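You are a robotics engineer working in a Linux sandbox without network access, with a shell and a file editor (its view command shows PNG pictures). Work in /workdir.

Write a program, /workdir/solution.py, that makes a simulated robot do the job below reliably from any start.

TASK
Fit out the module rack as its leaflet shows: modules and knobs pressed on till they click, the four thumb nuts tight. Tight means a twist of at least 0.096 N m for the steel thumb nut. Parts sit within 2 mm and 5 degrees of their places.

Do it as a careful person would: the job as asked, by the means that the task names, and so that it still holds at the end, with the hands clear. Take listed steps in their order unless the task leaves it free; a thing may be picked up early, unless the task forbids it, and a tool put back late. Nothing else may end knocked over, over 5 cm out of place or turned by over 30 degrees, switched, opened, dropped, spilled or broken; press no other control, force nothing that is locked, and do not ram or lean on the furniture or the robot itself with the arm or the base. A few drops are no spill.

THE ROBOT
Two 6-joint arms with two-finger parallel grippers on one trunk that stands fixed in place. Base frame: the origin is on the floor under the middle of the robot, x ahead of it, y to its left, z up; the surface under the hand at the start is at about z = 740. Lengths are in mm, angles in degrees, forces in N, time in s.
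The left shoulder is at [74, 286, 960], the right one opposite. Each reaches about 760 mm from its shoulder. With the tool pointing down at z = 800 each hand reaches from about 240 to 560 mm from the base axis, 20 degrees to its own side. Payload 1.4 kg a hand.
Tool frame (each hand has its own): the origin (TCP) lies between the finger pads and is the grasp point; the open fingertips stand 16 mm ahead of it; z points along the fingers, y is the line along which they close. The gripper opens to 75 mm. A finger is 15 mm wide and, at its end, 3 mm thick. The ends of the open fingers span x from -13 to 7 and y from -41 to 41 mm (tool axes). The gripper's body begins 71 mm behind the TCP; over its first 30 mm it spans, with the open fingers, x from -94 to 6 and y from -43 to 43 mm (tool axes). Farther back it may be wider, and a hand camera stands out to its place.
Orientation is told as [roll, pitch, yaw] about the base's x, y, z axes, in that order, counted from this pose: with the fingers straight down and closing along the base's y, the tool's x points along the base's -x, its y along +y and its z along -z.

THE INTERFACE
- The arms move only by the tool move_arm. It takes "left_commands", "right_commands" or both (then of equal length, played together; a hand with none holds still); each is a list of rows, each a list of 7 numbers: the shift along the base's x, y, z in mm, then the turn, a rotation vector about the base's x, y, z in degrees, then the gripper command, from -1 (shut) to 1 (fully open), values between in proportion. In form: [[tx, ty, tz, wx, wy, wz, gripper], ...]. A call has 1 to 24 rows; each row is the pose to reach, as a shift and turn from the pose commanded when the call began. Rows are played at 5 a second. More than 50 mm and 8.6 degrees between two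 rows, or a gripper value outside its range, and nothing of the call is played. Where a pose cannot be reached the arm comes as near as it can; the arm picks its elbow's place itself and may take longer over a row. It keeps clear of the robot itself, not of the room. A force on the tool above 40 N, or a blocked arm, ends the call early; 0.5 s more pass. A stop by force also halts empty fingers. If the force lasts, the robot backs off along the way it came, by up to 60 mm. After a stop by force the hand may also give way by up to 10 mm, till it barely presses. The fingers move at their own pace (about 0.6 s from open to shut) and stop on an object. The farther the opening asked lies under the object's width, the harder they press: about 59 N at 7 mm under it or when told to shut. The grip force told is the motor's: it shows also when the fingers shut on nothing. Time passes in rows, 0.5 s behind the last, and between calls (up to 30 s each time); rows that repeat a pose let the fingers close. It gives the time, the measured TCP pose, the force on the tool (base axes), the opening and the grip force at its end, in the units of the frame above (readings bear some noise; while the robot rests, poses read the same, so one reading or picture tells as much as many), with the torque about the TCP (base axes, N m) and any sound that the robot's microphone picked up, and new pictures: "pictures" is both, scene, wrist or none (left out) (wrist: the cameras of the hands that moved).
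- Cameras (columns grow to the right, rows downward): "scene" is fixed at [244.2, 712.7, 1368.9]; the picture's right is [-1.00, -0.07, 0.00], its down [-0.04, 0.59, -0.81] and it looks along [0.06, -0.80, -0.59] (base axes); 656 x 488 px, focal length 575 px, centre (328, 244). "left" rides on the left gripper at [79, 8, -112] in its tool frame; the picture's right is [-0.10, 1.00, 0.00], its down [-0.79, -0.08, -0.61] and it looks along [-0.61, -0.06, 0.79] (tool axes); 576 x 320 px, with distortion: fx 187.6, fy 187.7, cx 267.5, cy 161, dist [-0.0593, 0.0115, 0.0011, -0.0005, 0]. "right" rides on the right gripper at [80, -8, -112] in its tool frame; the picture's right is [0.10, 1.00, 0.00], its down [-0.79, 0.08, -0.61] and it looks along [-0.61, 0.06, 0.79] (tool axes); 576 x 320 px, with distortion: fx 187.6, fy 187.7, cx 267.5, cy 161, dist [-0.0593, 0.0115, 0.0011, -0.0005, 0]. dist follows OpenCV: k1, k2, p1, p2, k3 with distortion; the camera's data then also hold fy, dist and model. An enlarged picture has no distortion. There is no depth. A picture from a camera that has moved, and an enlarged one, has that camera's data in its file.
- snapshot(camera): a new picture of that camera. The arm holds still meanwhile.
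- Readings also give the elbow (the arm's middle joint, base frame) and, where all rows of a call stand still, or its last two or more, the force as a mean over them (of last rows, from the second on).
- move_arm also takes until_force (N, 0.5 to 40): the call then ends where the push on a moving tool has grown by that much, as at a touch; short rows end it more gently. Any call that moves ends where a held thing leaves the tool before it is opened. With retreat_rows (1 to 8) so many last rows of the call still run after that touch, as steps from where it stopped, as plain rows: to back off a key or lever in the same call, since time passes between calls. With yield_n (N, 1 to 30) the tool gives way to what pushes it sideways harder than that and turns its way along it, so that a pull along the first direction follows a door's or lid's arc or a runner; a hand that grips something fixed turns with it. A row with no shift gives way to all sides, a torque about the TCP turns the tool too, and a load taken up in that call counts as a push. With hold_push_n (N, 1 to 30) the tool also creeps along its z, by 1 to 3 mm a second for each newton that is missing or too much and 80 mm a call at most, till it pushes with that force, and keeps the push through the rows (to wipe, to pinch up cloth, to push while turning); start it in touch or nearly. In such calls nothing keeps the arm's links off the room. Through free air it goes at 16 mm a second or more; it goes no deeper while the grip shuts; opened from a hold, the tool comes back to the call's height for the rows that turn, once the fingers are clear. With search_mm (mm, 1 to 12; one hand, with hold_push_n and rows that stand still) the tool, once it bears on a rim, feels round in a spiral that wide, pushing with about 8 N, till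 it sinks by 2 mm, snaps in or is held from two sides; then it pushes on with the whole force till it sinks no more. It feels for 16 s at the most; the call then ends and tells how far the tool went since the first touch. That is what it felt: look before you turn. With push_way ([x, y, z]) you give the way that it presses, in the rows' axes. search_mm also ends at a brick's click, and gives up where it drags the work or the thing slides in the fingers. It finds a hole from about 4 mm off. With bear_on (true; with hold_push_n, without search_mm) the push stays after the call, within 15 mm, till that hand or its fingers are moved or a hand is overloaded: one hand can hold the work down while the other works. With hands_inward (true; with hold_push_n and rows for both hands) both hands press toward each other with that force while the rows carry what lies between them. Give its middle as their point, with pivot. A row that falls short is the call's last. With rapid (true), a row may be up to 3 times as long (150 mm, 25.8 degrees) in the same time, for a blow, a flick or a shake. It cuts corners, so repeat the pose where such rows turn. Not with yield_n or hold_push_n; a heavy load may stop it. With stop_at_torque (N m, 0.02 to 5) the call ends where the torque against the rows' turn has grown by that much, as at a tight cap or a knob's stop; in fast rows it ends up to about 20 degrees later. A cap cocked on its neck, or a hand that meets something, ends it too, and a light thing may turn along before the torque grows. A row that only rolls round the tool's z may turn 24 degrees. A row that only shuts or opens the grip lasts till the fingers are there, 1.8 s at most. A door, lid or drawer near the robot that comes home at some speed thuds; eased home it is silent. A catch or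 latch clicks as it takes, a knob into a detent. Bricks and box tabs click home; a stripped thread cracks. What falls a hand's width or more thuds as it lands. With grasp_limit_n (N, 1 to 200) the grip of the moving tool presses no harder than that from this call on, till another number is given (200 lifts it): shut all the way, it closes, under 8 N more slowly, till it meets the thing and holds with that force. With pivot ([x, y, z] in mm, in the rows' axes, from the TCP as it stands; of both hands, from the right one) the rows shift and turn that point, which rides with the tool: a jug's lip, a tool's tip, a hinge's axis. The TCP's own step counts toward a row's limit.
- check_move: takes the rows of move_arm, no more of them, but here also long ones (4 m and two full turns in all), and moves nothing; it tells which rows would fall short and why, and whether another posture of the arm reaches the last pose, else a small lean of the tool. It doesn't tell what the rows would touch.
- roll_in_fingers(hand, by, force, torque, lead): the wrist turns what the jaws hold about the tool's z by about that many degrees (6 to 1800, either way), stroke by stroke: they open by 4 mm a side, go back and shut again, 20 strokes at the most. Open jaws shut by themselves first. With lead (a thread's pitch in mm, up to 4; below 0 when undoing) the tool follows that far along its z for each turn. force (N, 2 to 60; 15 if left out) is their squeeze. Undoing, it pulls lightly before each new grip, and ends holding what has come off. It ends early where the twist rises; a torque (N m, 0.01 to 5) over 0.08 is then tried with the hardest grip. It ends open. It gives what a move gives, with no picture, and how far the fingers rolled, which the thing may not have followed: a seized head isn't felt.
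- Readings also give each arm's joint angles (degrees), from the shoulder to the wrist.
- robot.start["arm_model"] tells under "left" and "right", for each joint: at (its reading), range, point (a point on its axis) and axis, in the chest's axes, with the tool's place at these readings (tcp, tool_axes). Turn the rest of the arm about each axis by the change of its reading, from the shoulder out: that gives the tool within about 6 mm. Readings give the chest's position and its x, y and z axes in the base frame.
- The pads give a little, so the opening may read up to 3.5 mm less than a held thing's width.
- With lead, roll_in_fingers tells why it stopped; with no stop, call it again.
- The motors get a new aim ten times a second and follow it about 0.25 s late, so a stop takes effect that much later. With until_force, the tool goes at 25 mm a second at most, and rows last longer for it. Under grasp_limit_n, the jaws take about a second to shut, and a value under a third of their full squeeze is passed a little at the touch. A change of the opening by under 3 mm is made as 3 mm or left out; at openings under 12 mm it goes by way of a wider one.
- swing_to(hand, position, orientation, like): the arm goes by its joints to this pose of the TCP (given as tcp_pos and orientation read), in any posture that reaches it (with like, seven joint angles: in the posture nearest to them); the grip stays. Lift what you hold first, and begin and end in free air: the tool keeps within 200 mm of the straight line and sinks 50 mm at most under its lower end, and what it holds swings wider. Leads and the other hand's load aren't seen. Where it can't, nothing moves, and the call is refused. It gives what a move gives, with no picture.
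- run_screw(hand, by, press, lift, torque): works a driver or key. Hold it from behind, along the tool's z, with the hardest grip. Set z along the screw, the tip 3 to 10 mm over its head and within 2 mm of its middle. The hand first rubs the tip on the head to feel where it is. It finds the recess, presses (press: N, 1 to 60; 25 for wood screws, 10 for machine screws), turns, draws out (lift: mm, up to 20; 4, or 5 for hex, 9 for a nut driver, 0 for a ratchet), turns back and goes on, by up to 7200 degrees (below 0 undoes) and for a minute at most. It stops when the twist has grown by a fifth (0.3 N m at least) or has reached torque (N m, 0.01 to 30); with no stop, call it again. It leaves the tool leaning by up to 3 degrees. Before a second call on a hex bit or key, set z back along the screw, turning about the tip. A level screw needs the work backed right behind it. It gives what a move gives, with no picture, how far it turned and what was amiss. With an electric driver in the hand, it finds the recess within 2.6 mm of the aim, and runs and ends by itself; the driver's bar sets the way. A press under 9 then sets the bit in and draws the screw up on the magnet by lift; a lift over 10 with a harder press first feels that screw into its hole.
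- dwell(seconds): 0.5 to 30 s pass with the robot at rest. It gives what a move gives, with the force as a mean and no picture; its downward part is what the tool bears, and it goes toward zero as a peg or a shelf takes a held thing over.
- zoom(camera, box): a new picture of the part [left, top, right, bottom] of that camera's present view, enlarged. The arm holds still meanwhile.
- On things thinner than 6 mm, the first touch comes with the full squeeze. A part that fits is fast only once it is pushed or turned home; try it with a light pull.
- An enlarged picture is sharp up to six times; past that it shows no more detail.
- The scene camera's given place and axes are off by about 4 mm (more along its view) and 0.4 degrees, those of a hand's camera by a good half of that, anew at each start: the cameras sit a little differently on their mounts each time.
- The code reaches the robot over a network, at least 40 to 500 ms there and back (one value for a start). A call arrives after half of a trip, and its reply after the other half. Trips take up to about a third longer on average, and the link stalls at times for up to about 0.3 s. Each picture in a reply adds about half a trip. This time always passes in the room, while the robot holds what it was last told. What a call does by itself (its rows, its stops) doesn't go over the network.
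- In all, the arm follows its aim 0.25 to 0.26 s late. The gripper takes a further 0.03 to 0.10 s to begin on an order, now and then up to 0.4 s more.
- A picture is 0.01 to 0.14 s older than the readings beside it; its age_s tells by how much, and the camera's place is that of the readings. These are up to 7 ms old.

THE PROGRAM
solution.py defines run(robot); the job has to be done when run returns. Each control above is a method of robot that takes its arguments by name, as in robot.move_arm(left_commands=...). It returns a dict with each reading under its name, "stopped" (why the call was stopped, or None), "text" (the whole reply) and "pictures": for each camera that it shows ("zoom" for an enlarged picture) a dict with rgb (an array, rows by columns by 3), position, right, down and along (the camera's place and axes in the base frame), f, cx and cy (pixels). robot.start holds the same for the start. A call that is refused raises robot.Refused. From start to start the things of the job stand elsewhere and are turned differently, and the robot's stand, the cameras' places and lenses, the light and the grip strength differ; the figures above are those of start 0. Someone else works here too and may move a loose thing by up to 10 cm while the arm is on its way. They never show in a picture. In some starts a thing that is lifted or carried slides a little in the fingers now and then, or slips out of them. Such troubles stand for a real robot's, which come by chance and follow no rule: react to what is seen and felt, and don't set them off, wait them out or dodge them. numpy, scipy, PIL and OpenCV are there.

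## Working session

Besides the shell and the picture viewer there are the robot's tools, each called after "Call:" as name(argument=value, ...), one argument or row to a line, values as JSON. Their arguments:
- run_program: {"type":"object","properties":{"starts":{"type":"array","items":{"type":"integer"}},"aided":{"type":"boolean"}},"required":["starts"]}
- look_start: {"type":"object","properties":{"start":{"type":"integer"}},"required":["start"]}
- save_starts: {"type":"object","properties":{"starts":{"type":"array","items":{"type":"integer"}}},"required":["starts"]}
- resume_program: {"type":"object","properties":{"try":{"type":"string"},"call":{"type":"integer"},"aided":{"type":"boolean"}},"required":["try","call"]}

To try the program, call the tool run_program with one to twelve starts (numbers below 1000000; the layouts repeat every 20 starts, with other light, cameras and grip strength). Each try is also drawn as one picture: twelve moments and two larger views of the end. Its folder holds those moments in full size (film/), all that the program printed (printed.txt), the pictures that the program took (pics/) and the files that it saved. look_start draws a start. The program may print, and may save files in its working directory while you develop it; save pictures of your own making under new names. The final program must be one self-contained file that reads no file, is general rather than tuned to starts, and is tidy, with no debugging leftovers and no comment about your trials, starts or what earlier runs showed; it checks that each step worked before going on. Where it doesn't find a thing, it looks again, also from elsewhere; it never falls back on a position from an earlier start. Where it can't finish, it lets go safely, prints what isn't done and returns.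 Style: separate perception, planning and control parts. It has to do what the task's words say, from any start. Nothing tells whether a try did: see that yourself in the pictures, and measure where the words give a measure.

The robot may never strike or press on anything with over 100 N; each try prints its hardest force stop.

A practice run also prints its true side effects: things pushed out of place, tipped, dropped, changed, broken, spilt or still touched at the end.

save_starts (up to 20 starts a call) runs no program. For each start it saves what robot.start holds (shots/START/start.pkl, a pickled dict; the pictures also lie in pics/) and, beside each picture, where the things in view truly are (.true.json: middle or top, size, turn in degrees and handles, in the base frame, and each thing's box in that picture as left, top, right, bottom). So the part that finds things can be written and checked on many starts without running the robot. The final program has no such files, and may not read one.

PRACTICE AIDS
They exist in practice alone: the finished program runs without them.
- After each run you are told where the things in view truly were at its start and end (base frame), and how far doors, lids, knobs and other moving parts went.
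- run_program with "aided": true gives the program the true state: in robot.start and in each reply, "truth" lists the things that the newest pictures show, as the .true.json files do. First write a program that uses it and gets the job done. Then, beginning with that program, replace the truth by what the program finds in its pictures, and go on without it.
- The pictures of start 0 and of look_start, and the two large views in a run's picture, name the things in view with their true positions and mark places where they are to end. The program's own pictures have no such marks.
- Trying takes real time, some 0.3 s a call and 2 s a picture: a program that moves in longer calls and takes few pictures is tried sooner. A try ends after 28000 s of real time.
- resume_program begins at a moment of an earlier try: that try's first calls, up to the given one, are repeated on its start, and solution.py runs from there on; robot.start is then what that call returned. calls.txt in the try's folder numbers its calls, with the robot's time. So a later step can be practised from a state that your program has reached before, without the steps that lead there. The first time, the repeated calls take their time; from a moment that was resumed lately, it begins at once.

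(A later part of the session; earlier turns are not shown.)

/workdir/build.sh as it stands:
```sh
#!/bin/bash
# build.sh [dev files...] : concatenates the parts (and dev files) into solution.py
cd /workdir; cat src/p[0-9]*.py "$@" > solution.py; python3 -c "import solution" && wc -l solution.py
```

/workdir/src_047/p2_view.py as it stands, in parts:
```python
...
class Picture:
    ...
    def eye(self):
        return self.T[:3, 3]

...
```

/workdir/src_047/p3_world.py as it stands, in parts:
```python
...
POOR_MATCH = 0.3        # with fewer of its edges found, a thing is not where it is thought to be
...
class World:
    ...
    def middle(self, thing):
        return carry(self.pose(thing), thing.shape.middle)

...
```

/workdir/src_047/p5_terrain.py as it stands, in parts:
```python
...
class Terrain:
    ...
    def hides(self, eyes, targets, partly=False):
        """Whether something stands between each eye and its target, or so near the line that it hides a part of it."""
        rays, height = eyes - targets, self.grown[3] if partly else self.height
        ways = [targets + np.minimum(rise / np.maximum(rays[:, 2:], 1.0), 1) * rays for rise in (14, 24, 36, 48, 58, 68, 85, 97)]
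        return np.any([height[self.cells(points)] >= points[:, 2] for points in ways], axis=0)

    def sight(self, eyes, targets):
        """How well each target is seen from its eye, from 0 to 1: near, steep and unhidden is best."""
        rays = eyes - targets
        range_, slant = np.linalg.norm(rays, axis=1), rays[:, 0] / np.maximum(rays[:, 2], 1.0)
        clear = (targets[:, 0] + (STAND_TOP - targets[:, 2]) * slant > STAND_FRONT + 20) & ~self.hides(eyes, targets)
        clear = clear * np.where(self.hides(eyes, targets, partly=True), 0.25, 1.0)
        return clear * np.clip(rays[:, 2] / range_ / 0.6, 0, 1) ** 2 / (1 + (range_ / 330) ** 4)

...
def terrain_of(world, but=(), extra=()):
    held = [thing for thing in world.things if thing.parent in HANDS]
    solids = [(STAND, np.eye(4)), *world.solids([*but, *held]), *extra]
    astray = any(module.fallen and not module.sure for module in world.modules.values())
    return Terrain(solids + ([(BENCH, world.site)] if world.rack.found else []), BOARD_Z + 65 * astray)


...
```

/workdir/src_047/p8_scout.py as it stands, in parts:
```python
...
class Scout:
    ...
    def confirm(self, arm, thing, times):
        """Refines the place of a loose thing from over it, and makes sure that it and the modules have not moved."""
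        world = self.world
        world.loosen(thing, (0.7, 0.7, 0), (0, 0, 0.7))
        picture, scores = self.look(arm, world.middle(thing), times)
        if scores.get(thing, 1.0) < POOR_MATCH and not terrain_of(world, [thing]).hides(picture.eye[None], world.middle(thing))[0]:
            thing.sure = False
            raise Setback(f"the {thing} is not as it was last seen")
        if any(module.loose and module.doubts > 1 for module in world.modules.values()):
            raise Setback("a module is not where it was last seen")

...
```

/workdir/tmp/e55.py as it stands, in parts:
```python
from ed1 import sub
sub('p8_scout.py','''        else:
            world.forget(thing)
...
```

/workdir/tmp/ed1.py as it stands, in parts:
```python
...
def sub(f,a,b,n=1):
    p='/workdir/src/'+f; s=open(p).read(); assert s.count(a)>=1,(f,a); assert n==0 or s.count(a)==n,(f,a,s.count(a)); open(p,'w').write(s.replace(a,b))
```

View /workdir/tmp/m_stand.png

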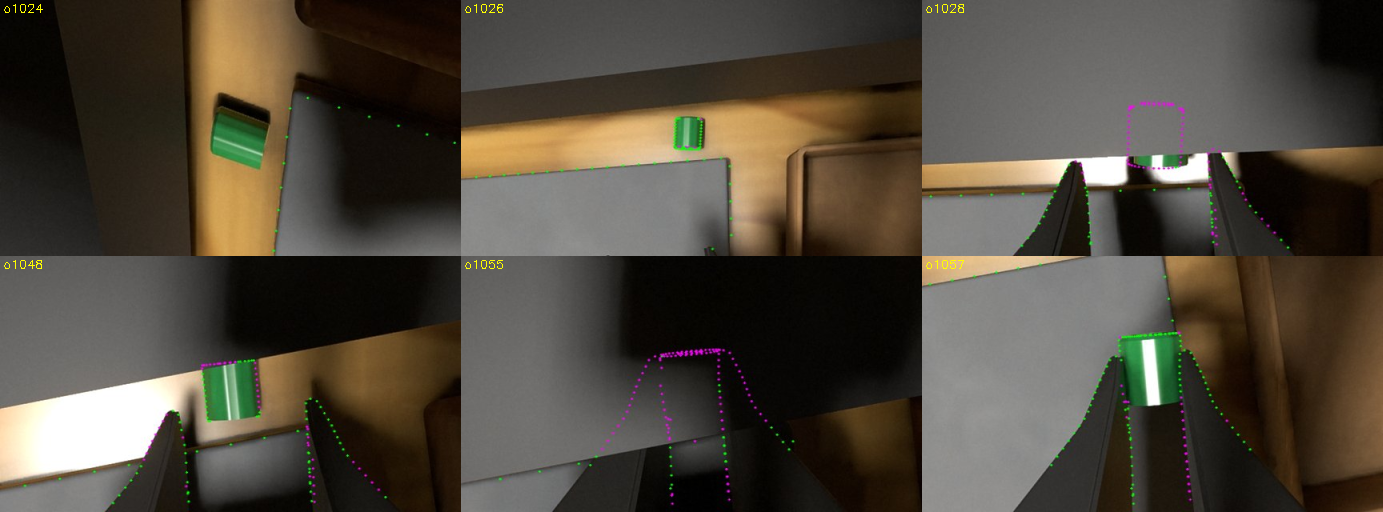

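```bash
cd /workdir/tmp && python3 - <<'E'
from ed1 import sub
sub('p8_scout.py', """        if scores.get(thing, 1.0) < POOR_MATCH and not terrain_of(world, [thing]).hides(picture.eye[None], world.middle(thing))[0]:
""", """        if scores.get(thing, 1.0) < POOR_MATCH and terrain_of(world, [thing]).sight(picture.eye, world.middle(thing)[None])[0]:
""")
E
cd /workdir && cat src/p7_arm.py
```

```text
# ======================================================================================================
# Control: arms and cameras
# ======================================================================================================

class Setback(Exception):
    """A step did not work out; it may be tried anew."""


def tool_reading(reply, hand):
    turn = Rotation.from_euler("xyz", reply[f"{hand}_orientation"], degrees=True).as_matrix()
    return pose(reply[f"{hand}_tcp_pos"], turn @ TOOL_DOWN)


class Arm:
    """Moves one hand to true poses, making up for the arm's errors and for the friction in its joints."""

    FRICTION = np.array([0.3, 0.7, 0.55, 0.45, 0.45, 0.4]) * DEG     # how far a joint trails its command
    STIFFNESS = np.array([80, 80, 80, 10, 10, 10]) * 1e3             # N mm for each radian that it is held back
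    WIDEST, FULL_GRIP = 75.0, 200.0

    def __init__(self, robot, world, hand):
        self.robot, self.world, self.hand, self.errors = robot, world, hand, world.errors[hand]
        self.white, self.wide_views = np.ones(3), []
        self.grip = 1.0
        self.pressing = None                # the part that is fitted when a click is heard
        self.read(robot.start)
        self.aim = self.q.copy()            # the joint angles last commanded
        self.aim_known = True
        self.slack = np.zeros(6)            # the middle of the range of commands over which each joint sticks

    @property
    def q(self):
        return self.world.joints[self.hand]

    @property
    def pose(self):
        return self.world.pose(self.hand)

    def call(self, name, **arguments):
        try:
            return getattr(self.robot, name)(**arguments)
        except self.robot.Refused as refusal:
            raise Setback(f"{name} was refused: {refusal}") from refusal

    def read(self, reply):
        self.reply, self.opening = reply, reply[f"{self.hand}_opening"]
        if self.pressing and any(sound in str(reply.get("heard")) for sound in ("snap", "click")):
            self.pressing.fitted = True
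        self.note(tool_reading(reply, self.hand))

    def note(self, reading):
        q = joints_for(self.hand, reading)
        if np.isnan(q).any():
            told = np.array(self.reply[f"{self.hand}_joint angles"]) - [0, 0, 0, 90, 0, 90, 0]
            q = told[[0, 1, 3, 4, 5, 6]] * [-SIDE[self.hand], 1, 1, 1, SIDE[self.hand], -SIDE[self.hand]] * DEG
        self.world.arm_moved(self.hand, q)

    def send(self, aims, **options):
        """Plays joint commands as rows."""
        pace = 3.0 if options.get("rapid") else 1.35
        aims = [q for a, b in zip([self.aim, *aims], aims) for q in joint_steps(self.hand, [a, b], pace) or [b]]
        for first in range(0, len(aims), 24):
            origin, batch = forward(self.hand, self.aim), aims[first:first + 24]
            twists = [twist_to(origin, forward(self.hand, q)) for q in batch]
            rows = [[float(v) for v in (*twist[:3], *twist[3:] / DEG, self.grip)] for twist in twists]
            self.read(self.call("move_arm", **{f"{self.hand}_commands": rows}, **options))
            trouble = self.reply["stopped"] or next((self.reply[key] for key in self.reply if "reach" in key), None)
            if trouble:
                self.aim, self.aim_known = self.q + self.slack, False
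                raise Setback(f"the {self.hand} arm stopped: {trouble}")
            self.aim = batch[-1]

    def regain_aim(self):
        """After a stop the commanded pose is unknown; a swing to where the hand is makes it known again."""
        q = np.clip(self.q, JOINT_LOW, JOINT_HIGH)
        T = forward(self.hand, q)
        turn = Rotation.from_matrix(T[:3, :3] @ TOOL_DOWN.T).as_euler("xyz", degrees=True)
        with contextlib.suppress(Setback):
            self.read(self.call("swing_to", hand=self.hand, position=T[:3, 3].tolist(), orientation=turn.tolist(),
                                like=self.reply[f"{self.hand}_joint angles"]))
            self.aim, self.aim_known, self.slack = q, True, np.zeros(6)

    def leads(self, path):
        """The commands that make the joints follow a path of readings in spite of their friction."""
        lead, aims = np.clip(self.aim - self.q - self.slack, -self.FRICTION, self.FRICTION), []
        for before, q in zip([self.q, *path], path):
            lead = np.clip(lead + 4 * (q - before), -self.FRICTION, self.FRICTION)
            aims.append(q + self.slack + lead)
        return aims

    def follow(self, path, wait=0, free=True, **options):
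        """Goes along a path of readings, after some rows of rest.

        In free air it then waits for the arm to stop swaying, and learns how the joints trail.
        """
        if len(path) == 0:
            return
        before, aims = self.q, self.leads(path)
        self.send([self.aim] * wait + aims + aims[-1:] * (4 if free else 1), **options)
        if free:
            moved = (np.abs(self.q - before) > 0.08 * DEG) & (np.abs(aims[-1] - path[-1] - self.slack) > 0.99 * self.FRICTION)
            slack, trail = self.slack + 0.5 * moved * (path[-1] - self.q), self.aim - self.q
            self.slack = np.clip(np.clip(slack, trail - 1.4 * self.FRICTION, trail + 1.4 * self.FRICTION), -4 * DEG, 4 * DEG)

    def joints_at(self, T):
        q = self.errors.joints(T, self.world.sense[self.hand])
        if joint_room(q) < -2 * DEG:
            raise Setback(f"the {self.hand} arm does not reach that pose")
        return q

    def line(self, start, T, pace):
        """Readings along the straight line between two true poses, pace mm a row."""
        twist = twist_to(start, T)
        count = int(np.ceil(max(np.linalg.norm(twist[:3]) / pace, np.linalg.norm(twist[3:]) / (3 * DEG), 1)))
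        return [self.joints_at(nudged(start, twist * k / count)) for k in range(1, count + 1)]

    def go(self, T, pace=10.0, free=True):
        self.follow(self.line(self.pose, T, pace), free=free)

    def settle(self, T, within, tries):
        """Goes to a pose again as long as it is missed by more than so many mm."""
        for _ in range(tries):
            if np.linalg.norm((self.pose - T)[:3, 3]) > within:
                self.go(T)

    def dip(self, T, rise, depth):
        """Lifts the hand to rise above a pose and lets it down gently, at most to depth below it."""
        top = raised(T, rise)
        up = self.line(self.pose, top, 8.0)
        self.follow(up + up[-1:] + self.line(top, shifted(T, -depth * EZ), 3.5), free=False)

    def press(self, T, point, *forces):
        """Pushes down at a point with about so many N in turn, while something keeps the tool near a pose."""
        q = self.joints_at(T)
        reach = lever(point - T[:3, 3]) @ jacobian(self.hand, q)
        give = reach[2] * (1 / self.STIFFNESS + self.errors.values[ArmErrors.FLEX] / 1000)
        goals = [q + self.slack - force * give for force in forces]
        self.send([aim for a, b in zip([self.aim, *goals], goals) for aim in (*np.linspace(a, b, 4)[1:], b, b)])

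    def drag(self, way, length):
        """Goes so far along a way against a steady load, adding step by step to the command what the joints fall short."""
        start = self.pose
        for _ in range(24):
            gone = (self.pose - start)[:3, 3] @ way
            if gone > length - 2:
                break
            goal = self.aim + self.joints_at(shifted(start, min(gone + 6, length) * way)) - self.q
            self.send([(self.aim + goal) / 2, goal])

    def points(self):
        """Points on the hand and on what it holds."""
        held, width = self.world.held(self.hand), max(self.opening, (self.grip + 1) / 2 * self.WIDEST)
        return np.vstack([hand_points(self.world.mount(self.hand), width), *([carry(held.local, held.shape.skin)] if held else [])])

    def above(self, T):
        """The pose over another from which the hand can travel, or the highest that it reaches."""
        lift = terrain_of(self.world).lift_needed(T[None], self.points())[0]
        for height in np.linspace(max(lift, 0), 0, 12):
            if joint_room(self.errors.joints(raised(T, height)), EASY_LOW if height > 1.5 * HOVER else JOINT_LOW) > 0:
                break
        return raised(T, height)

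    def rise(self):
        top = self.above(self.pose)
        if top[2, 3] > self.pose[2, 3] + 8:
            start = raised(self.pose, min(20, top[2, 3] - self.pose[2, 3]))
            self.follow(self.line(self.pose, start, 7.0) + self.line(start, top, 20.0))
        if not self.aim_known:
            self.regain_aim()

    def travel(self, T):
        """Goes to a true pose over everything in the way."""
        self.travel_by_joints(self.joints_at(T))

    def travel_by_joints(self, goal):
        self.rise()
        self.follow(plan_way(self.errors, terrain_of(self.world), self.q, goal, self.points()))

    def park(self):
        goal = PARKED * [SIDE[self.hand], 1, 1, 1, 1, 1]
        if np.abs(goal - self.q).max() > 5 * DEG:
            self.travel_by_joints(goal)

    def open_to(self, width):
        """Sets the opening that the fingers take from the next row on."""
        self.grip = float(np.clip(2 * width / self.WIDEST - 1, -1, 1))

    def work_fingers(self, width, rows=4, force=FULL_GRIP):
        self.open_to(width)
        self.send([self.aim] * rows, grasp_limit_n=force)

    def snapshot(self):
        data = self.call("snapshot", camera=self.hand)["pictures"][self.hand]
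        self.wide_views = [*self.wide_views[-5:], data]
        self.white = white_of(self.wide_views)
        return self.take_in(data)

    def zoom(self, towards, times):
        """An enlarged picture round a direction, given as tangents of angles from the camera's axis."""
        lens = self.robot.start["pictures"][self.hand]
        size = np.array(lens["rgb"].shape[1::-1])
        half = size / (2 * times)
        middle = np.clip([lens["cx"], lens["cy"]] + lens["f"] * towards * (1 - 0.05 * min(towards @ towards, 2)),
                         half, size - half)
        box = [int(v) for v in (*middle - half, *middle + half)]
        return self.take_in(self.call("zoom", camera=self.hand, box=box)["pictures"]["zoom"])

    def take_in(self, data):
        self.note(camera_pose(data) @ inverse(self.world.mounts[self.hand]))
        picture = Picture(data, self.white)
        picture.T, picture.hand = self.world.camera(self.hand), (hand_shape(self.opening), self.pose)
        return picture
```

```bash
cd /workdir && export OPENBLAS_NUM_THREADS=1 && ./build.sh tmp/dev.py
```

```text
3130 solution.py
```

Call:
run_program(
  starts=[400,420,402,407,409,412,414,415,417,418,422,429],
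)

```text
start 400: the program ran to its end; ended at 2392 s after 953 calls; force stops 0; side effects: none; picture: runs/048_start400/film.png
truly, at the start (base frame, mm): red module middle [383.0, -290.0, 770.0], turned -109.0 degrees; large red knob middle [284.0, -206.0, 758.0], turned -75.0 degrees; small red knob middle [214.0, 119.0, 758.0], turned 132.0 degrees; steel thumb nut middle [256.0, 156.0, 756.0], turned -63.0 degrees; blue module middle [421.0, 140.0, 786.0], turned -90.0 degrees; large blue knob middle [297.0, 147.0, 758.0], turned 65.0 degrees; small blue knob middle [283.0, -324.0, 758.0], turned 140.0 degrees; steel thumb nut middle [253.0, 78.0, 756.0], turned -112.0 degrees; yellow module middle [421.0, -200.0, 786.0], turned -90.0 degrees; large yellow knob middle [288.0, -104.0, 758.0], turned 164.0 degrees; small yellow knob middle [291.0, -27.0, 758.0], turned -56.0 degrees; steel thumb nut middle [235.0, -85.0, 756.0], turned -152.0 degrees; green module middle [455.0, 242.0, 770.0], turned -28.0 degrees; large green knob middle [282.0, -271.0, 758.0], turned 132.0 degrees; small green knob middle [170.0, 267.0, 748.0], turned 85.0 degrees; steel thumb nut middle [226.0, -209.0, 756.0], turned 110.0 degrees
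truly, at the end (base frame, mm): red module middle [411.0, 33.0, 799.0], turned -90.0 degrees; large red knob middle [385.0, 33.0, 826.0], turned 16.0 degrees; small red knob middle [457.0, 33.0, 826.0], turned -91.0 degrees; steel thumb nut middle [351.0, 33.0, 822.0], turned -14.0 degrees; blue module middle [411.0, -9.0, 799.0], turned -90.0 degrees; large blue knob middle [385.0, -9.0, 826.0], turned 13.0 degrees; small blue knob middle [457.0, -9.0, 826.0], turned -79.0 degrees; steel thumb nut middle [351.0, -9.0, 822.0], turned -2.0 degrees; yellow module middle [411.0, -51.0, 799.0], turned -90.0 degrees; large yellow knob middle [385.0, -51.0, 826.0], turned 15.0 degrees; small yellow knob middle [457.0, -51.0, 826.0], turned 133.0 degrees; steel thumb nut middle [351.0, -51.0, 822.0], turned -77.0 degrees; green module middle [411.0, -93.0, 799.0], turned -90.0 degrees; large green knob middle [385.0, -93.0, 826.0], turned 1.0 degrees; small green knob middle [457.0, -93.0, 826.0], turned 43.0 degrees; steel thumb nut middle [351.0, -93.0, 822.0], turned 54.0 degrees
[953] The rack is fitted out.

start 420: the program ran to its end; ended at 2118 s after 901 calls; force stops 0; side effects: none; picture: runs/048_start420/film.png
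truly, at the start (base frame, mm): red module middle [383.0, -290.0, 770.0], turned -109.0 degrees; large red knob middle [284.0, -206.0, 758.0], turned -75.0 degrees; small red knob middle [214.0, 119.0, 758.0], turned 132.0 degrees; steel thumb nut middle [256.0, 156.0, 756.0], turned -63.0 degrees; blue module middle [421.0, 140.0, 786.0], turned -90.0 degrees; large blue knob middle [297.0, 147.0, 758.0], turned 65.0 degrees; small blue knob middle [283.0, -324.0, 758.0], turned 140.0 degrees; steel thumb nut middle [253.0, 78.0, 756.0], turned -112.0 degrees; yellow module middle [421.0, -200.0, 786.0], turned -90.0 degrees; large yellow knob middle [288.0, -104.0, 758.0], turned 164.0 degrees; small yellow knob middle [291.0, -27.0, 758.0], turned -56.0 degrees; steel thumb nut middle [235.0, -85.0, 756.0], turned -152.0 degrees; green module middle [455.0, 242.0, 770.0], turned -28.0 degrees; large green knob middle [282.0, -271.0, 758.0], turned 132.0 degrees; small green knob middle [170.0, 267.0, 748.0], turned 85.0 degrees; steel thumb nut middle [226.0, -209.0, 756.0], turned 110.0 degrees
truly, at the end (base frame, mm): red module middle [411.0, 33.0, 799.0], turned -90.0 degrees; large red knob middle [385.0, 33.0, 826.0], turned 14.0 degrees; small red knob middle [457.0, 33.0, 826.0], turned 176.0 degrees; steel thumb nut middle [351.0, -51.0, 822.0], turned -52.0 degrees; blue module middle [411.0, -9.0, 799.0], turned -90.0 degrees; large blue knob middle [385.0, -9.0, 826.0], turned 3.0 degrees; small blue knob middle [457.0, -9.0, 826.0], turned 80.0 degrees; steel thumb nut middle [351.0, -93.0, 822.0], turned -172.0 degrees; yellow module middle [411.0, -51.0, 799.0], turned -90.0 degrees; large yellow knob middle [385.0, -51.0, 826.0], turned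 16.0 degrees; small yellow knob middle [457.0, -51.0, 826.0], turned 137.0 degrees; steel thumb nut middle [351.0, 33.0, 822.0], turned -33.0 degrees; green module middle [411.0, -93.0, 799.0], turned -90.0 degrees; large green knob middle [385.0, -93.0, 826.0], turned -166.0 degrees; small green knob middle [457.0, -93.0, 826.0], turned -71.0 degrees; steel thumb nut middle [351.0, -9.0, 822.0], turned 57.0 degrees
[901] The rack is fitted out.

start 402: the program ran to its end; ended at 2020 s after 932 calls; force stops 0; side effects: none; picture: runs/048_start402/film.png
truly, at the start (base frame, mm): red module middle [471.0, -125.0, 786.0], turned -90.0 degrees; large red knob middle [310.0, 217.0, 758.0], turned 82.0 degrees; steel thumb nut middle [303.0, -19.0, 756.0], turned -49.0 degrees; blue module middle [471.0, 290.0, 786.0], turned -90.0 degrees; large blue knob middle [357.0, 244.0, 758.0], turned -152.0 degrees; steel thumb nut middle [346.0, 288.0, 756.0], turned 71.0 degrees; yellow module middle [461.0, -35.0, 770.0], turned 87.0 degrees; large yellow knob middle [293.0, 265.0, 758.0], turned -148.0 degrees; small yellow knob middle [256.0, -31.0, 758.0], turned 145.0 degrees; steel thumb nut middle [577.0, 18.0, 749.0], turned -90.0 degrees; green module middle [432.0, 410.0, 770.0], turned -64.0 degrees; large green knob middle [358.0, -133.0, 758.0], turned -127.0 degrees; small green knob middle [555.0, 351.0, 758.0], turned -46.0 degrees; steel thumb nut middle [316.0, 123.0, 756.0], turned 97.0 degrees; grey project board middle [401.0, 120.0, 745.0], turned -90.0 degrees; module rack middle [461.0, 120.0, 787.0], turned -90.0 degrees
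truly, at the end (base frame, mm): red module middle [461.0, 183.0, 799.0], turned -90.0 degrees; large red knob middle [435.0, 183.0, 826.0], turned 24.0 degrees; small red knob middle [507.0, 183.0, 826.0], turned 36.0 degrees; steel thumb nut middle [401.0, 58.0, 822.0], turned 10.0 degrees; blue module middle [461.0, 141.0, 799.0], turned -90.0 degrees; large blue knob middle [435.0, 141.0, 826.0], turned -69.0 degrees; small blue knob middle [507.0, 141.0, 826.0], turned 28.0 degrees; steel thumb nut middle [401.0, 184.0, 822.0], turned 128.0 degrees; yellow module middle [461.0, 99.0, 799.0], turned -90.0 degrees; large yellow knob middle [435.0, 99.0, 826.0], turned 138.0 degrees; small yellow knob middle [507.0, 99.0, 826.0], turned 177.0 degrees; steel thumb nut middle [401.0, 100.0, 822.0], turned -11.0 degrees; green module middle [461.0, 57.0, 799.0], turned -90.0 degrees; large green knob middle [435.0, 57.0, 826.0], turned -45.0 degrees; small green knob middle [507.0, 57.0, 826.0], turned -51.0 degrees; steel thumb nut middle [401.0, 142.0, 822.0], turned -155.0 degrees
[932] The rack is fitted out.

start 407: the program ran to its end; ended at 2908 s after 1320 calls; force stops 1, the hardest at 40 N; side effects: rack blue small on the floor; picture: runs/048_start407/film.png
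truly, at the start (base frame, mm): red module middle [492.0, -219.0, 770.0], turned 90.0 degrees; large red knob middle [403.0, -107.0, 758.0], turned 1.0 degrees; small red knob middle [364.0, 102.0, 758.0], turned -2.0 degrees; steel thumb nut middle [335.0, 60.0, 756.0], turned 115.0 degrees; blue module middle [554.0, 177.0, 770.0], turned -106.0 degrees; large blue knob middle [638.0, 50.0, 751.0], turned 95.0 degrees; small blue knob middle [276.0, -84.0, 748.0], turned -156.0 degrees; steel thumb nut middle [403.0, 107.0, 756.0], turned -169.0 degrees; yellow module middle [521.0, -150.0, 786.0], turned -90.0 degrees; large yellow knob middle [361.0, -67.0, 758.0], turned 88.0 degrees; small yellow knob middle [308.0, -129.0, 758.0], turned 58.0 degrees; steel thumb nut middle [370.0, 18.0, 756.0], turned -178.0 degrees; green module middle [438.0, 280.0, 770.0], turned -91.0 degrees; large green knob middle [275.0, -46.0, 753.0], turned -93.0 degrees; small green knob middle [427.0, 333.0, 758.0], turned -141.0 degrees; steel thumb nut middle [409.0, -43.0, 756.0], turned -154.0 degrees
truly, at the end (base frame, mm): red module middle [475.0, 87.0, 799.0], turned -89.0 degrees; small red knob middle [521.0, 88.0, 826.0], turned -17.0 degrees; steel thumb nut middle [416.0, 44.0, 822.0], turned 115.0 degrees; blue module middle [476.0, 45.0, 799.0], turned -89.0 degrees; large blue knob middle [450.0, 44.0, 826.0], turned 105.0 degrees; small blue knob middle [265.0, -133.0, 8.0], turned -12.0 degrees; yellow module middle [477.0, 3.0, 799.0], turned -89.0 degrees; large yellow knob middle [451.0, 2.0, 826.0], turned 79.0 degrees; small yellow knob middle [523.0, 4.0, 826.0], turned 146.0 degrees; steel thumb nut middle [417.0, 2.0, 822.0], turned 178.0 degrees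; green module middle [477.0, -39.0, 799.0], turned -89.0 degrees; large green knob middle [451.0, -39.0, 826.0], turned -57.0 degrees; small green knob middle [523.0, -38.0, 826.0], turned -92.0 degrees; steel thumb nut middle [417.0, -40.0, 822.0], turned 69.0 degrees; module rack middle [476.0, 24.0, 787.0], turned -89.0 degrees; grey project board middle [452.0, 20.0, 745.0], turned -90.0 degrees
[230] Setback: the blue module has shifted in the fingers.
[752] Setback: the red large knob is not as it was last seen.
[1007] Setback: the left arm stopped: stopped in row 1 (left hand): the force on the tool passed its limit at 40 N (the readings are from after the stop); the commanded pose is now the measured one.
[1011] Setback: the blue small knob is not as it was last seen.
[1039] Setback: the blue small knob is not to be seen.
[1063] Setback: the blue small knob is not to be seen.
[1085] Setback: the blue small knob is not to be seen.
[1107] Setback: the blue small knob is not to be seen.
[1129] Setback: the blue small knob is not to be seen.
[1151] Setback: the blue small knob is not to be seen.
[1172] Setback: the blue small knob is not to be seen.
[1192] Setback: the blue small knob is not to be seen.
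[1214] Setback: the blue small knob is not to be seen.
[1238] Setback: the blue small knob is not to be seen.
[1320] Setback: the blue small knob is not to be seen.
ABORT

start 409: the program ran to its end; ended at 2194 s after 882 calls; force stops 0; side effects: none; picture: runs/048_start409/film.png
truly, at the start (base frame, mm): red module middle [521.0, -225.0, 786.0], turned -90.0 degrees; large red knob middle [382.0, -78.0, 758.0], turned -25.0 degrees; small red knob middle [373.0, 94.0, 758.0], turned -135.0 degrees; steel thumb nut middle [329.0, 172.0, 756.0], turned 126.0 degrees; blue module middle [521.0, 190.0, 786.0], turned -90.0 degrees; large blue knob middle [336.0, 220.0, 758.0], turned 90.0 degrees; small blue knob middle [414.0, -259.0, 758.0], turned 17.0 degrees; steel thumb nut middle [314.0, 17.0, 756.0], turned -87.0 degrees; yellow module middle [521.0, -150.0, 786.0], turned -90.0 degrees; large yellow knob middle [332.0, -144.0, 758.0], turned 168.0 degrees; small yellow knob middle [375.0, 29.0, 758.0], turned -37.0 degrees; steel thumb nut middle [405.0, -163.0, 756.0], turned -41.0 degrees; green module middle [545.0, 291.0, 770.0], turned -178.0 degrees; large green knob middle [615.0, -197.0, 758.0], turned -173.0 degrees; small green knob middle [284.0, 349.0, 748.0], turned -93.0 degrees; steel thumb nut middle [419.0, -128.0, 756.0], turned -91.0 degrees
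truly, at the end (base frame, mm): red module middle [511.0, 83.0, 799.0], turned -90.0 degrees; large red knob middle [485.0, 83.0, 826.0], turned 14.0 degrees; small red knob middle [557.0, 83.0, 826.0], turned -132.0 degrees; steel thumb nut middle [451.0, 83.0, 822.0], turned -59.0 degrees; blue module middle [511.0, 41.0, 799.0], turned -90.0 degrees; large blue knob middle [485.0, 41.0, 826.0], turned 66.0 degrees; small blue knob middle [557.0, 41.0, 826.0], turned 89.0 degrees; steel thumb nut middle [451.0, 41.0, 822.0], turned -127.0 degrees; yellow module middle [511.0, -1.0, 799.0], turned -90.0 degrees; large yellow knob middle [485.0, -1.0, 826.0], turned -130.0 degrees; small yellow knob middle [557.0, -1.0, 826.0], turned -108.0 degrees; steel thumb nut middle [451.0, -43.0, 822.0], turned -88.0 degrees; green module middle [511.0, -43.0, 799.0], turned -90.0 degrees; large green knob middle [485.0, -43.0, 826.0], turned -149.0 degrees; small green knob middle [557.0, -43.0, 826.0], turned 135.0 degrees; steel thumb nut middle [451.0, -1.0, 822.0], turned -11.0 degrees
[95] Setback: the left arm stopped: stopped in row 8 (left hand): the held thing left the tool; the commanded pose is now the measured one.
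[567] Setback: the right arm does not reach that pose.
[882] The rack is fitted out.

start 412: the program ran to its end; ended at 2650 s after 1041 calls; force stops 0; side effects: none; picture: runs/048_start412/film.png
truly, at the start (base frame, mm): red module middle [601.0, -302.0, 770.0], turned 74.0 degrees; large red knob middle [310.0, -28.0, 758.0], turned -177.0 degrees; small red knob middle [403.0, 15.0, 758.0], turned 175.0 degrees; steel thumb nut middle [351.0, -10.0, 756.0], turned 160.0 degrees; blue module middle [521.0, 140.0, 786.0], turned -90.0 degrees; large blue knob middle [350.0, 105.0, 758.0], turned 137.0 degrees; small blue knob middle [452.0, -296.0, 758.0], turned 149.0 degrees; steel thumb nut middle [614.0, 47.0, 756.0], turned -123.0 degrees; yellow module middle [538.0, -167.0, 770.0], turned -83.0 degrees; large yellow knob middle [615.0, -51.0, 758.0], turned 16.0 degrees; small yellow knob middle [314.0, 59.0, 758.0], turned -62.0 degrees; steel thumb nut middle [380.0, -226.0, 756.0], turned -97.0 degrees; green module middle [525.0, 250.0, 770.0], turned 151.0 degrees; large green knob middle [399.0, -268.0, 758.0], turned 125.0 degrees; small green knob middle [374.0, 184.0, 758.0], turned -103.0 degrees; steel thumb nut middle [427.0, 108.0, 756.0], turned 6.0 degrees
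truly, at the end (base frame, mm): red module middle [475.0, 29.0, 799.0], turned -91.0 degrees; large red knob middle [449.0, 29.0, 826.0], turned -104.0 degrees; small red knob middle [521.0, 28.0, 826.0], turned 179.0 degrees; steel thumb nut middle [415.0, -13.0, 822.0], turned 106.0 degrees; blue module middle [475.0, -13.0, 799.0], turned -90.0 degrees; large blue knob middle [449.0, -13.0, 826.0], turned 100.0 degrees; small blue knob middle [521.0, -14.0, 826.0], turned -128.0 degrees; steel thumb nut middle [415.0, 29.0, 822.0], turned -68.0 degrees; yellow module middle [474.0, -55.0, 799.0], turned -90.0 degrees; large yellow knob middle [448.0, -55.0, 826.0], turned -36.0 degrees; small yellow knob middle [520.0, -56.0, 826.0], turned -151.0 degrees; steel thumb nut middle [414.0, -97.0, 822.0], turned -152.0 degrees; green module middle [474.0, -97.0, 799.0], turned -91.0 degrees; large green knob middle [448.0, -97.0, 826.0], turned 55.0 degrees; small green knob middle [520.0, -98.0, 826.0], turned -105.0 degrees; steel thumb nut middle [414.0, -55.0, 822.0], turned 78.0 degrees
[73] Setback: the red small knob is not as it was last seen.
[258] Setback: the yellow module has shifted in the fingers.
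[1041] The rack is fitted out.

start 414: the program ran to its end; ended at 2236 s after 743 calls; force stops 0; side effects: none; picture: runs/048_start414/film.png
truly, at the start (base frame, mm): red module middle [521.0, -175.0, 786.0], turned -90.0 degrees; large red knob middle [339.0, 65.0, 758.0], turned -13.0 degrees; small red knob middle [351.0, 249.0, 758.0], turned 39.0 degrees; blue module middle [549.0, 234.0, 770.0], turned 78.0 degrees; large blue knob middle [400.0, 148.0, 758.0], turned -121.0 degrees; small blue knob middle [401.0, -137.0, 758.0], turned -64.0 degrees; steel thumb nut middle [394.0, 87.0, 756.0], turned -124.0 degrees; yellow module middle [521.0, -100.0, 786.0], turned -90.0 degrees; large yellow knob middle [328.0, 19.0, 758.0], turned 33.0 degrees; small yellow knob middle [314.0, -37.0, 758.0], turned -48.0 degrees; green module middle [503.0, 364.0, 770.0], turned -72.0 degrees; large green knob middle [322.0, -139.0, 758.0], turned -61.0 degrees; small green knob middle [293.0, 255.0, 758.0], turned 88.0 degrees; steel thumb nut middle [425.0, -72.0, 756.0], turned 34.0 degrees; grey project board middle [451.0, 70.0, 745.0], turned -90.0 degrees; module rack middle [511.0, 70.0, 787.0], turned -90.0 degrees
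truly, at the end (base frame, mm): red module middle [511.0, 133.0, 799.0], turned -90.0 degrees; large red knob middle [339.0, 65.0, 758.0], turned -13.0 degrees; small red knob middle [351.0, 249.0, 758.0], turned 39.0 degrees; steel thumb nut middle [607.0, 5.0, 756.0], turned 176.0 degrees; blue module middle [511.0, 91.0, 799.0], turned -90.0 degrees; large blue knob middle [400.0, 148.0, 758.0], turned -121.0 degrees; small blue knob middle [401.0, -137.0, 758.0], turned -64.0 degrees; steel thumb nut middle [451.0, 133.0, 822.0], turned 29.0 degrees; yellow module middle [511.0, 49.0, 799.0], turned -90.0 degrees; large yellow knob middle [328.0, 19.0, 758.0], turned 33.0 degrees; small yellow knob middle [314.0, -37.0, 758.0], turned -48.0 degrees; steel thumb nut middle [451.0, 49.0, 822.0], turned 161.0 degrees; green module middle [511.0, 7.0, 799.0], turned -90.0 degrees; large green knob middle [322.0, -139.0, 758.0], turned -61.0 degrees; small green knob middle [293.0, 255.0, 758.0], turned 88.0 degrees; steel thumb nut middle [451.0, 91.0, 822.0], turned 93.0 degrees
[228] Setback: the left arm stopped: stopped in row 4 (left hand): the held thing left the tool; the commanded pose is now the measured one.
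[615] Setback: no hand can bring the thumb nut to its place.
[618] Setback: no hand can bring the thumb nut to its place.
[662] Setback: no hand can bring the thumb nut to its place.
[672] Setback: no hand can bring the thumb nut to its place.
[682] Setback: no hand can bring the thumb nut to its place.
[692] Setback: no hand can bring the thumb nut to its place.
[711] Setback: no hand can bring the thumb nut to its place.
[715] Setback: no hand can bring the thumb nut to its place.
[721] Setback: no hand can bring the thumb nut to its place.
[725] Setback: no hand can bring the thumb nut to its place.
[732] Setback: no hand can bring the thumb nut to its place.
[739] Setback: no hand can bring the thumb nut to its place.
[741] Setback: no hand can bring the thumb nut to its place.
[743] Setback: no hand can bring the thumb nut to its place.
ABORT

start 415: the program ran to its end; ended at 2344 s after 1123 calls; force stops 1, the hardest at 40 N; side effects: none; picture: runs/048_start415/film.png
truly, at the start (base frame, mm): red module middle [522.0, -229.0, 770.0], turned -84.0 degrees; large red knob middle [560.0, -66.0, 758.0], turned 124.0 degrees; small red knob middle [458.0, 202.0, 758.0], turned -141.0 degrees; steel thumb nut middle [344.0, 63.0, 756.0], turned 17.0 degrees; blue module middle [435.0, 164.0, 770.0], turned -87.0 degrees; large blue knob middle [282.0, 186.0, 758.0], turned 86.0 degrees; small blue knob middle [372.0, -203.0, 758.0], turned 18.0 degrees; steel thumb nut middle [592.0, -7.0, 746.0], turned -136.0 degrees; yellow module middle [471.0, -150.0, 786.0], turned -90.0 degrees; large yellow knob middle [327.0, 19.0, 758.0], turned -75.0 degrees; small yellow knob middle [277.0, -81.0, 758.0], turned 24.0 degrees;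 steel thumb nut middle [390.0, 215.0, 756.0], turned 139.0 degrees; green module middle [478.0, 304.0, 770.0], turned -75.0 degrees; large green knob middle [257.0, -253.0, 758.0], turned -33.0 degrees; small green knob middle [216.0, 199.0, 748.0], turned -88.0 degrees; steel thumb nut middle [277.0, -12.0, 756.0], turned -50.0 degrees
truly, at the end (base frame, mm): red module middle [424.0, 86.0, 799.0], turned -89.0 degrees; large red knob middle [398.0, 86.0, 826.0], turned 127.0 degrees; small red knob middle [470.0, 87.0, 826.0], turned 111.0 degrees; steel thumb nut middle [365.0, 43.0, 822.0], turned 64.0 degrees; blue module middle [425.0, 44.0, 799.0], turned -89.0 degrees; large blue knob middle [399.0, 44.0, 826.0], turned 27.0 degrees; small blue knob middle [471.0, 45.0, 826.0], turned -23.0 degrees; steel thumb nut middle [366.0, -41.0, 822.0], turned -95.0 degrees; yellow module middle [425.0, 2.0, 799.0], turned -89.0 degrees; large yellow knob middle [399.0, 2.0, 826.0], turned -76.0 degrees; small yellow knob middle [471.0, 3.0, 826.0], turned -85.0 degrees; steel thumb nut middle [364.0, 85.0, 822.0], turned -53.0 degrees; green module middle [426.0, -40.0, 799.0], turned -89.0 degrees; large green knob middle [400.0, -40.0, 826.0], turned 32.0 degrees; small green knob middle [472.0, -39.0, 826.0], turned -103.0 degrees; steel thumb nut middle [365.0, 1.0, 822.0], turned -61.0 degrees
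[162] Setback: the red module is not as it was last seen.
[1071] Setback: the left arm stopped: stopped in row 1 (left hand): the force on the tool passed its limit at 40 N (the readings are from after the stop); the commanded pose is now the measured one.
[1123] The rack is fitted out.

start 417: the program ran to its end; ended at 2445 s after 1042 calls; force stops 0; side effects: none; picture: runs/048_start417/film.png
truly, at the start (base frame, mm): red module middle [361.0, -241.0, 770.0], turned 169.0 degrees; large red knob middle [287.0, -128.0, 758.0], turned -78.0 degrees; small red knob middle [396.0, 90.0, 758.0], turned 175.0 degrees; steel thumb nut middle [330.0, 123.0, 756.0], turned 9.0 degrees; blue module middle [471.0, 140.0, 786.0], turned -90.0 degrees; large blue knob middle [257.0, -55.0, 758.0], turned -152.0 degrees; small blue knob middle [444.0, -319.0, 758.0], turned -3.0 degrees; steel thumb nut middle [349.0, -60.0, 756.0], turned -85.0 degrees; yellow module middle [471.0, -200.0, 786.0], turned -90.0 degrees; large yellow knob middle [260.0, 132.0, 758.0], turned -90.0 degrees; small yellow knob middle [583.0, -50.0, 748.0], turned 92.0 degrees; steel thumb nut middle [312.0, -29.0, 756.0], turned 28.0 degrees; green module middle [471.0, 215.0, 786.0], turned -90.0 degrees; large green knob middle [424.0, -249.0, 758.0], turned -170.0 degrees; small green knob middle [515.0, 277.0, 758.0], turned 8.0 degrees; steel thumb nut middle [579.0, -224.0, 749.0], turned 92.0 degrees
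truly, at the end (base frame, mm): red module middle [461.0, 33.0, 799.0], turned -90.0 degrees; large red knob middle [435.0, 33.0, 826.0], turned -14.0 degrees; small red knob middle [507.0, 33.0, 826.0], turned -104.0 degrees; steel thumb nut middle [401.0, 33.0, 822.0], turned -43.0 degrees; blue module middle [461.0, -9.0, 799.0], turned -90.0 degrees; large blue knob middle [435.0, -9.0, 826.0], turned -48.0 degrees; small blue knob middle [507.0, -9.0, 826.0], turned -70.0 degrees; steel thumb nut middle [401.0, -51.0, 822.0], turned -97.0 degrees; yellow module middle [461.0, -51.0, 799.0], turned -90.0 degrees; small yellow knob middle [507.0, -51.0, 826.0], turned -179.0 degrees; steel thumb nut middle [401.0, -9.0, 822.0], turned -8.0 degrees; green module middle [461.0, -93.0, 799.0], turned -90.0 degrees; large green knob middle [435.0, -93.0, 826.0], turned 68.0 degrees; small green knob middle [507.0, -93.0, 826.0], turned -120.0 degrees; steel thumb nut middle [401.0, -93.0, 822.0], turned 72.0 degrees; tape tray middle [304.0, 425.0, 765.0], turned -90.0 degrees
[1042] The rack is fitted out.

start 418: the program ran to its end; ended at 2333 s after 995 calls; force stops 0; side effects: none; picture: runs/048_start418/film.png
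truly, at the start (base frame, mm): red module middle [613.0, -158.0, 769.0], turned 3.0 degrees; large red knob middle [355.0, 134.0, 758.0], turned 91.0 degrees; small red knob middle [380.0, -57.0, 758.0], turned -174.0 degrees; steel thumb nut middle [338.0, 190.0, 756.0], turned -69.0 degrees; blue module middle [498.0, 217.0, 770.0], turned -91.0 degrees; large blue knob middle [359.0, 76.0, 758.0], turned -112.0 degrees; small blue knob middle [315.0, -188.0, 758.0], turned 95.0 degrees; steel thumb nut middle [614.0, 132.0, 756.0], turned 105.0 degrees; yellow module middle [503.0, -91.0, 770.0], turned -68.0 degrees; large yellow knob middle [385.0, -98.0, 758.0], turned -1.0 degrees; small yellow knob middle [394.0, 186.0, 758.0], turned -164.0 degrees; steel thumb nut middle [350.0, 20.0, 756.0], turned -160.0 degrees; green module middle [537.0, 338.0, 770.0], turned -81.0 degrees; large green knob middle [371.0, -221.0, 758.0], turned -94.0 degrees; small green knob middle [307.0, 280.0, 758.0], turned 62.0 degrees; steel thumb nut middle [371.0, 248.0, 756.0], turned 106.0 degrees
truly, at the end (base frame, mm): red module middle [511.0, 133.0, 799.0], turned -90.0 degrees; large red knob middle [485.0, 133.0, 826.0], turned -154.0 degrees; small red knob middle [557.0, 133.0, 826.0], turned -160.0 degrees; steel thumb nut middle [451.0, 91.0, 822.0], turned 122.0 degrees; blue module middle [511.0, 91.0, 799.0], turned -90.0 degrees; large blue knob middle [485.0, 91.0, 826.0], turned -165.0 degrees; small blue knob middle [557.0, 91.0, 826.0], turned 119.0 degrees; steel thumb nut middle [451.0, 7.0, 822.0], turned 92.0 degrees; yellow module middle [511.0, 49.0, 799.0], turned -90.0 degrees; large yellow knob middle [485.0, 49.0, 826.0], turned 22.0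 degrees; small yellow knob middle [557.0, 49.0, 826.0], turned -89.0 degrees; steel thumb nut middle [451.0, 49.0, 822.0], turned 171.0 degrees; green module middle [511.0, 7.0, 799.0], turned -90.0 degrees; large green knob middle [485.0, 7.0, 826.0], turned -174.0 degrees; small green knob middle [557.0, 7.0, 826.0], turned 80.0 degrees; steel thumb nut middle [451.0, 133.0, 822.0], turned -69.0 degrees
[874] Setback: the red small knob is not as it was last seen.
[995] The rack is fitted out.

start 422: the program ran to its end; ended at 2312 s after 960 calls; force stops 0; side effects: none; picture: runs/048_start422/film.png
truly, at the start (base frame, mm): red module middle [471.0, -125.0, 786.0], turned -90.0 degrees; large red knob middle [310.0, 217.0, 758.0], turned 82.0 degrees; steel thumb nut middle [303.0, -19.0, 756.0], turned -49.0 degrees; blue module middle [471.0, 290.0, 786.0], turned -90.0 degrees; large blue knob middle [357.0, 244.0, 758.0], turned -153.0 degrees; small blue knob middle [536.0, -176.0, 758.0], turned -10.0 degrees; steel thumb nut middle [346.0, 288.0, 756.0], turned 71.0 degrees; yellow module middle [461.0, -35.0, 770.0], turned 87.0 degrees; large yellow knob middle [293.0, 265.0, 758.0], turned -148.0 degrees; small yellow knob middle [256.0, -31.0, 758.0], turned 145.0 degrees; steel thumb nut middle [577.0, 17.0, 749.0], turned -90.0 degrees; green module middle [432.0, 410.0, 770.0], turned -64.0 degrees; large green knob middle [358.0, -133.0, 758.0], turned -127.0 degrees; small green knob middle [555.0, 351.0, 758.0], turned -46.0 degrees; steel thumb nut middle [316.0, 123.0, 756.0], turned 97.0 degrees; module rack middle [461.0, 120.0, 787.0], turned -90.0 degrees
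truly, at the end (base frame, mm): red module middle [461.0, 183.0, 799.0], turned -90.0 degrees; large red knob middle [435.0, 184.0, 826.0], turned 151.0 degrees; small red knob middle [507.0, 183.0, 826.0], turned 17.0 degrees; steel thumb nut middle [401.0, 100.0, 822.0], turned 14.0 degrees; blue module middle [461.0, 141.0, 799.0], turned -90.0 degrees; large blue knob middle [435.0, 141.0, 826.0], turned 109.0 degrees; small blue knob middle [507.0, 141.0, 826.0], turned 27.0 degrees; steel thumb nut middle [401.0, 184.0, 822.0], turned -153.0 degrees; yellow module middle [461.0, 99.0, 799.0], turned -90.0 degrees; large yellow knob middle [435.0, 99.0, 826.0], turned -94.0 degrees; small yellow knob middle [507.0, 99.0, 826.0], turned -134.0 degrees; green module middle [461.0, 57.0, 799.0], turned -90.0 degrees; large green knob middle [435.0, 58.0, 826.0], turned -36.0 degrees; small green knob middle [507.0, 57.0, 826.0], turned -68.0 degrees; steel thumb nut middle [401.0, 142.0, 822.0], turned -101.0 degrees; tape tray middle [304.0, 575.0, 765.0], turned -90.0 degrees
[719] Setback: the fingers did not close on the blue large knob as planned.
[960] The rack is fitted out.

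start 429: the program ran to its end; ended at 1917 s after 892 calls; force stops 0; side effects: none; picture: runs/048_start429/film.png
truly, at the start (base frame, mm): red module middle [521.0, -225.0, 786.0], turned -90.0 degrees; large red knob middle [382.0, -78.0, 758.0], turned -25.0 degrees; small red knob middle [373.0, 94.0, 758.0], turned -135.0 degrees; steel thumb nut middle [329.0, 172.0, 756.0], turned 126.0 degrees; blue module middle [521.0, 190.0, 786.0], turned -90.0 degrees; large blue knob middle [336.0, 220.0, 758.0], turned 90.0 degrees; small blue knob middle [414.0, -259.0, 758.0], turned 17.0 degrees; steel thumb nut middle [314.0, 17.0, 756.0], turned -87.0 degrees; yellow module middle [521.0, -150.0, 786.0], turned -90.0 degrees; large yellow knob middle [332.0, -144.0, 758.0], turned 168.0 degrees; small yellow knob middle [375.0, 29.0, 758.0], turned -37.0 degrees; steel thumb nut middle [405.0, -163.0, 756.0], turned -41.0 degrees; green module middle [545.0, 291.0, 770.0], turned -178.0 degrees; large green knob middle [615.0, -197.0, 758.0], turned -173.0 degrees; small green knob middle [284.0, 349.0, 748.0], turned -93.0 degrees; steel thumb nut middle [419.0, -128.0, 756.0], turned -91.0 degrees
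truly, at the end (base frame, mm): red module middle [511.0, 83.0, 799.0], turned -90.0 degrees; large red knob middle [485.0, 83.0, 826.0], turned 6.0 degrees; small red knob middle [557.0, 83.0, 826.0], turned -45.0 degrees; steel thumb nut middle [451.0, 41.0, 822.0], turned 62.0 degrees; blue module middle [511.0, 41.0, 799.0], turned -90.0 degrees; large blue knob middle [485.0, 41.0, 826.0], turned 15.0 degrees; small blue knob middle [557.0, 41.0, 826.0], turned -14.0 degrees; steel thumb nut middle [451.0, 83.0, 822.0], turned 15.0 degrees; yellow module middle [511.0, -1.0, 799.0], turned -90.0 degrees; large yellow knob middle [485.0, -1.0, 826.0], turned -102.0 degrees; small yellow knob middle [557.0, -1.0, 826.0], turned -47.0 degrees; steel thumb nut middle [451.0, -1.0, 822.0], turned 108.0 degrees; green module middle [511.0, -43.0, 799.0], turned -90.0 degrees; large green knob middle [485.0, -43.0, 826.0], turned 180.0 degrees; small green knob middle [557.0, -43.0, 826.0], turned 136.0 degrees; steel thumb nut middle [451.0, -43.0, 822.0], turned -16.0 degrees
[436] Setback: the thumb nut is not as it was last seen.
[892] The rack is fitted out.
```

```bash
cd /workdir; awk -F'[][]' '$2>=985 && $2<=1014' runs/048_start407/trace.txt | grep -v "NOPLAN" | cut -c1-190
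```

```text
[985]    go [ 1.7 -1.8  0.1 -0.1 -0.2 -0.3]
[986]     see l f738 cam [-0.   0.3 -0.2 -0.  -0.1  0. ] R0.82 rm0.79 bm0.82 ym0.78 rsk0.64 held [ 0.  -0.  -0.   0.1  0.  -0. ]
[987]    dip [ 0.2 -0.1 -1.5 -0.1 -0.3 -0.1] gap [ 1.9  3.  10.3] F[ 1.5 -1.1  5.1] Mz 0.05 op 14.6
[987]    felt -1.14
[988]    go [ 0.4  2.2 -0.7  0.3  0.2  0.4]
[989]     see l f739 cam [-0.1 -0.1 -0.5 -0.1  0.  -0. ] R0.83 rm0.78 bm0.82 ym0.77 rsk0.63 held [ 0.1  0.  -0.1  0.  -0.1 -0. ]
[990]    dip [ 2.1 -2.7  0.2 -0.5 -0.6 -0.2] gap [ 2.3 -2.9 10.9] F[ 3.2 -1.3  4.2] Mz 0.05 op 14.6
[991]    dip [-0.4 -1.  -5.6  0.2 -0.2 -0.4] gap [-1.5  0.4  5.2] F[0.  0.1 1.8] Mz 0.01 op 14.6
[992]    press (3.0,) [-1.8  0.4 -0.2  0.2  0.1 -0.4] gap [-1.8  0.4  1.9] F[-0.9 -0.4  3.3] Mz -0.02 op 14.6
[993]     ! {'heard': 'snap'}
[993]    press (14, 0.0) [-1.3 -0.4  0.9 -0.   0.1 -0.2] gap [-1.3 -0.4  0.9] F[ 1.4 -1.2  0.5] Mz -0.05 op 14.6
[994]    fingers F[ 2.1 -1.   1.1] Mz -0.01 op 23.8 moved [ 0.4 -0.2  0.1]
[994]  MOUNTED red small knob True 2189.70
[995]    go [ 0.4  0.8 -1.1  0.1  0.2  0.1]
[996]     see l f736 cam [-0.2  0.1 -0.6  0.   0.  -0. ] R0.82 rm0.77 bm0.82 ym0.80 rsk0.74
[996]    height 0.17
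[996] FIT small red True 2191.90 cpu 3.19
[997]  PLAN blue small knob final cost 5.4/2.7 left w16/32 yaw-96 tilt23 roll15 -> [46. 21. 68.] a0 yaw-27 tilt23 roll0 cpu 0
[999]     see l f521 cam [0.2 0.  0.9 0.  0.  0.1] B0.87 bsk0.78 ysk0.81
[1000]    go [-1.7 -1.3 -2.3  0.1  0.3  0.1]
[1001]     see l f734 cam [ 0.3  0.2 -0.1  0.  -0.  -0.1] B0.71 bsk0.67 ysk0.86
[1002]    go [-0.8 -1.7 -2.3 -0.  -0.1 -0.4]
[1003]    dip [-0.7 -0.1  3.7 -0.2 -0.   0.1] F[-0.1  1.1  5. ] Mz -0.03 op 31.6
[1004]    dip [ 1.4 -1.2  5.7 -0.5 -0.4  0.1] F[-0.9 -0.2  7. ] Mz 0.02 op 31.6
[1005]    dip [-0.3  2.8  5.7  0.3 -0.1  0.2] F[-0.1  1.4  8. ] Mz -0.01 op 31.6
[1006]    dip [-2.5  1.7  6.   0.1  0.1 -0.1] F[-2.3  5.   9.3] Mz 0.02 op 31.6
[1007]     ! {'stopped': 'stopped in row 1 (left hand): the force on the tool passed its limit at 40 N (the readings are from after the stop); the commanded pose is now the measured one'}
[1007] PRINT Setback: the left arm stopped: stopped in row 1 (left hand): the force on the tool passed its limit at 40 N (the readings are from after the stop); the commanded pose is now the
[1009]  PLAN blue small knob final cost 7.0/4.3 left w16/32 yaw-143 tilt23 roll15 -> [46. 21. 68.] a0 yaw-27 tilt23 roll0 cpu 0
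[1010]     ! {'heard': 'thud'}
[1011]     see l f524 cam [ 1.7  1.4  1.2 -0.1  0.4  0.1] B0.76 bsk0.05 ysk0.79
[1011] PRINT Setback: the blue small knob is not as it was last seen.
[1013]     see l f702 cam [ 0.6  1.2  0.1 -0.   0.4 -0.1] B0.84 ysk0.82
[1013]     verdict [-202. -105.   -1.] 12 n1 blue small knob a39 0.09 0.03
```

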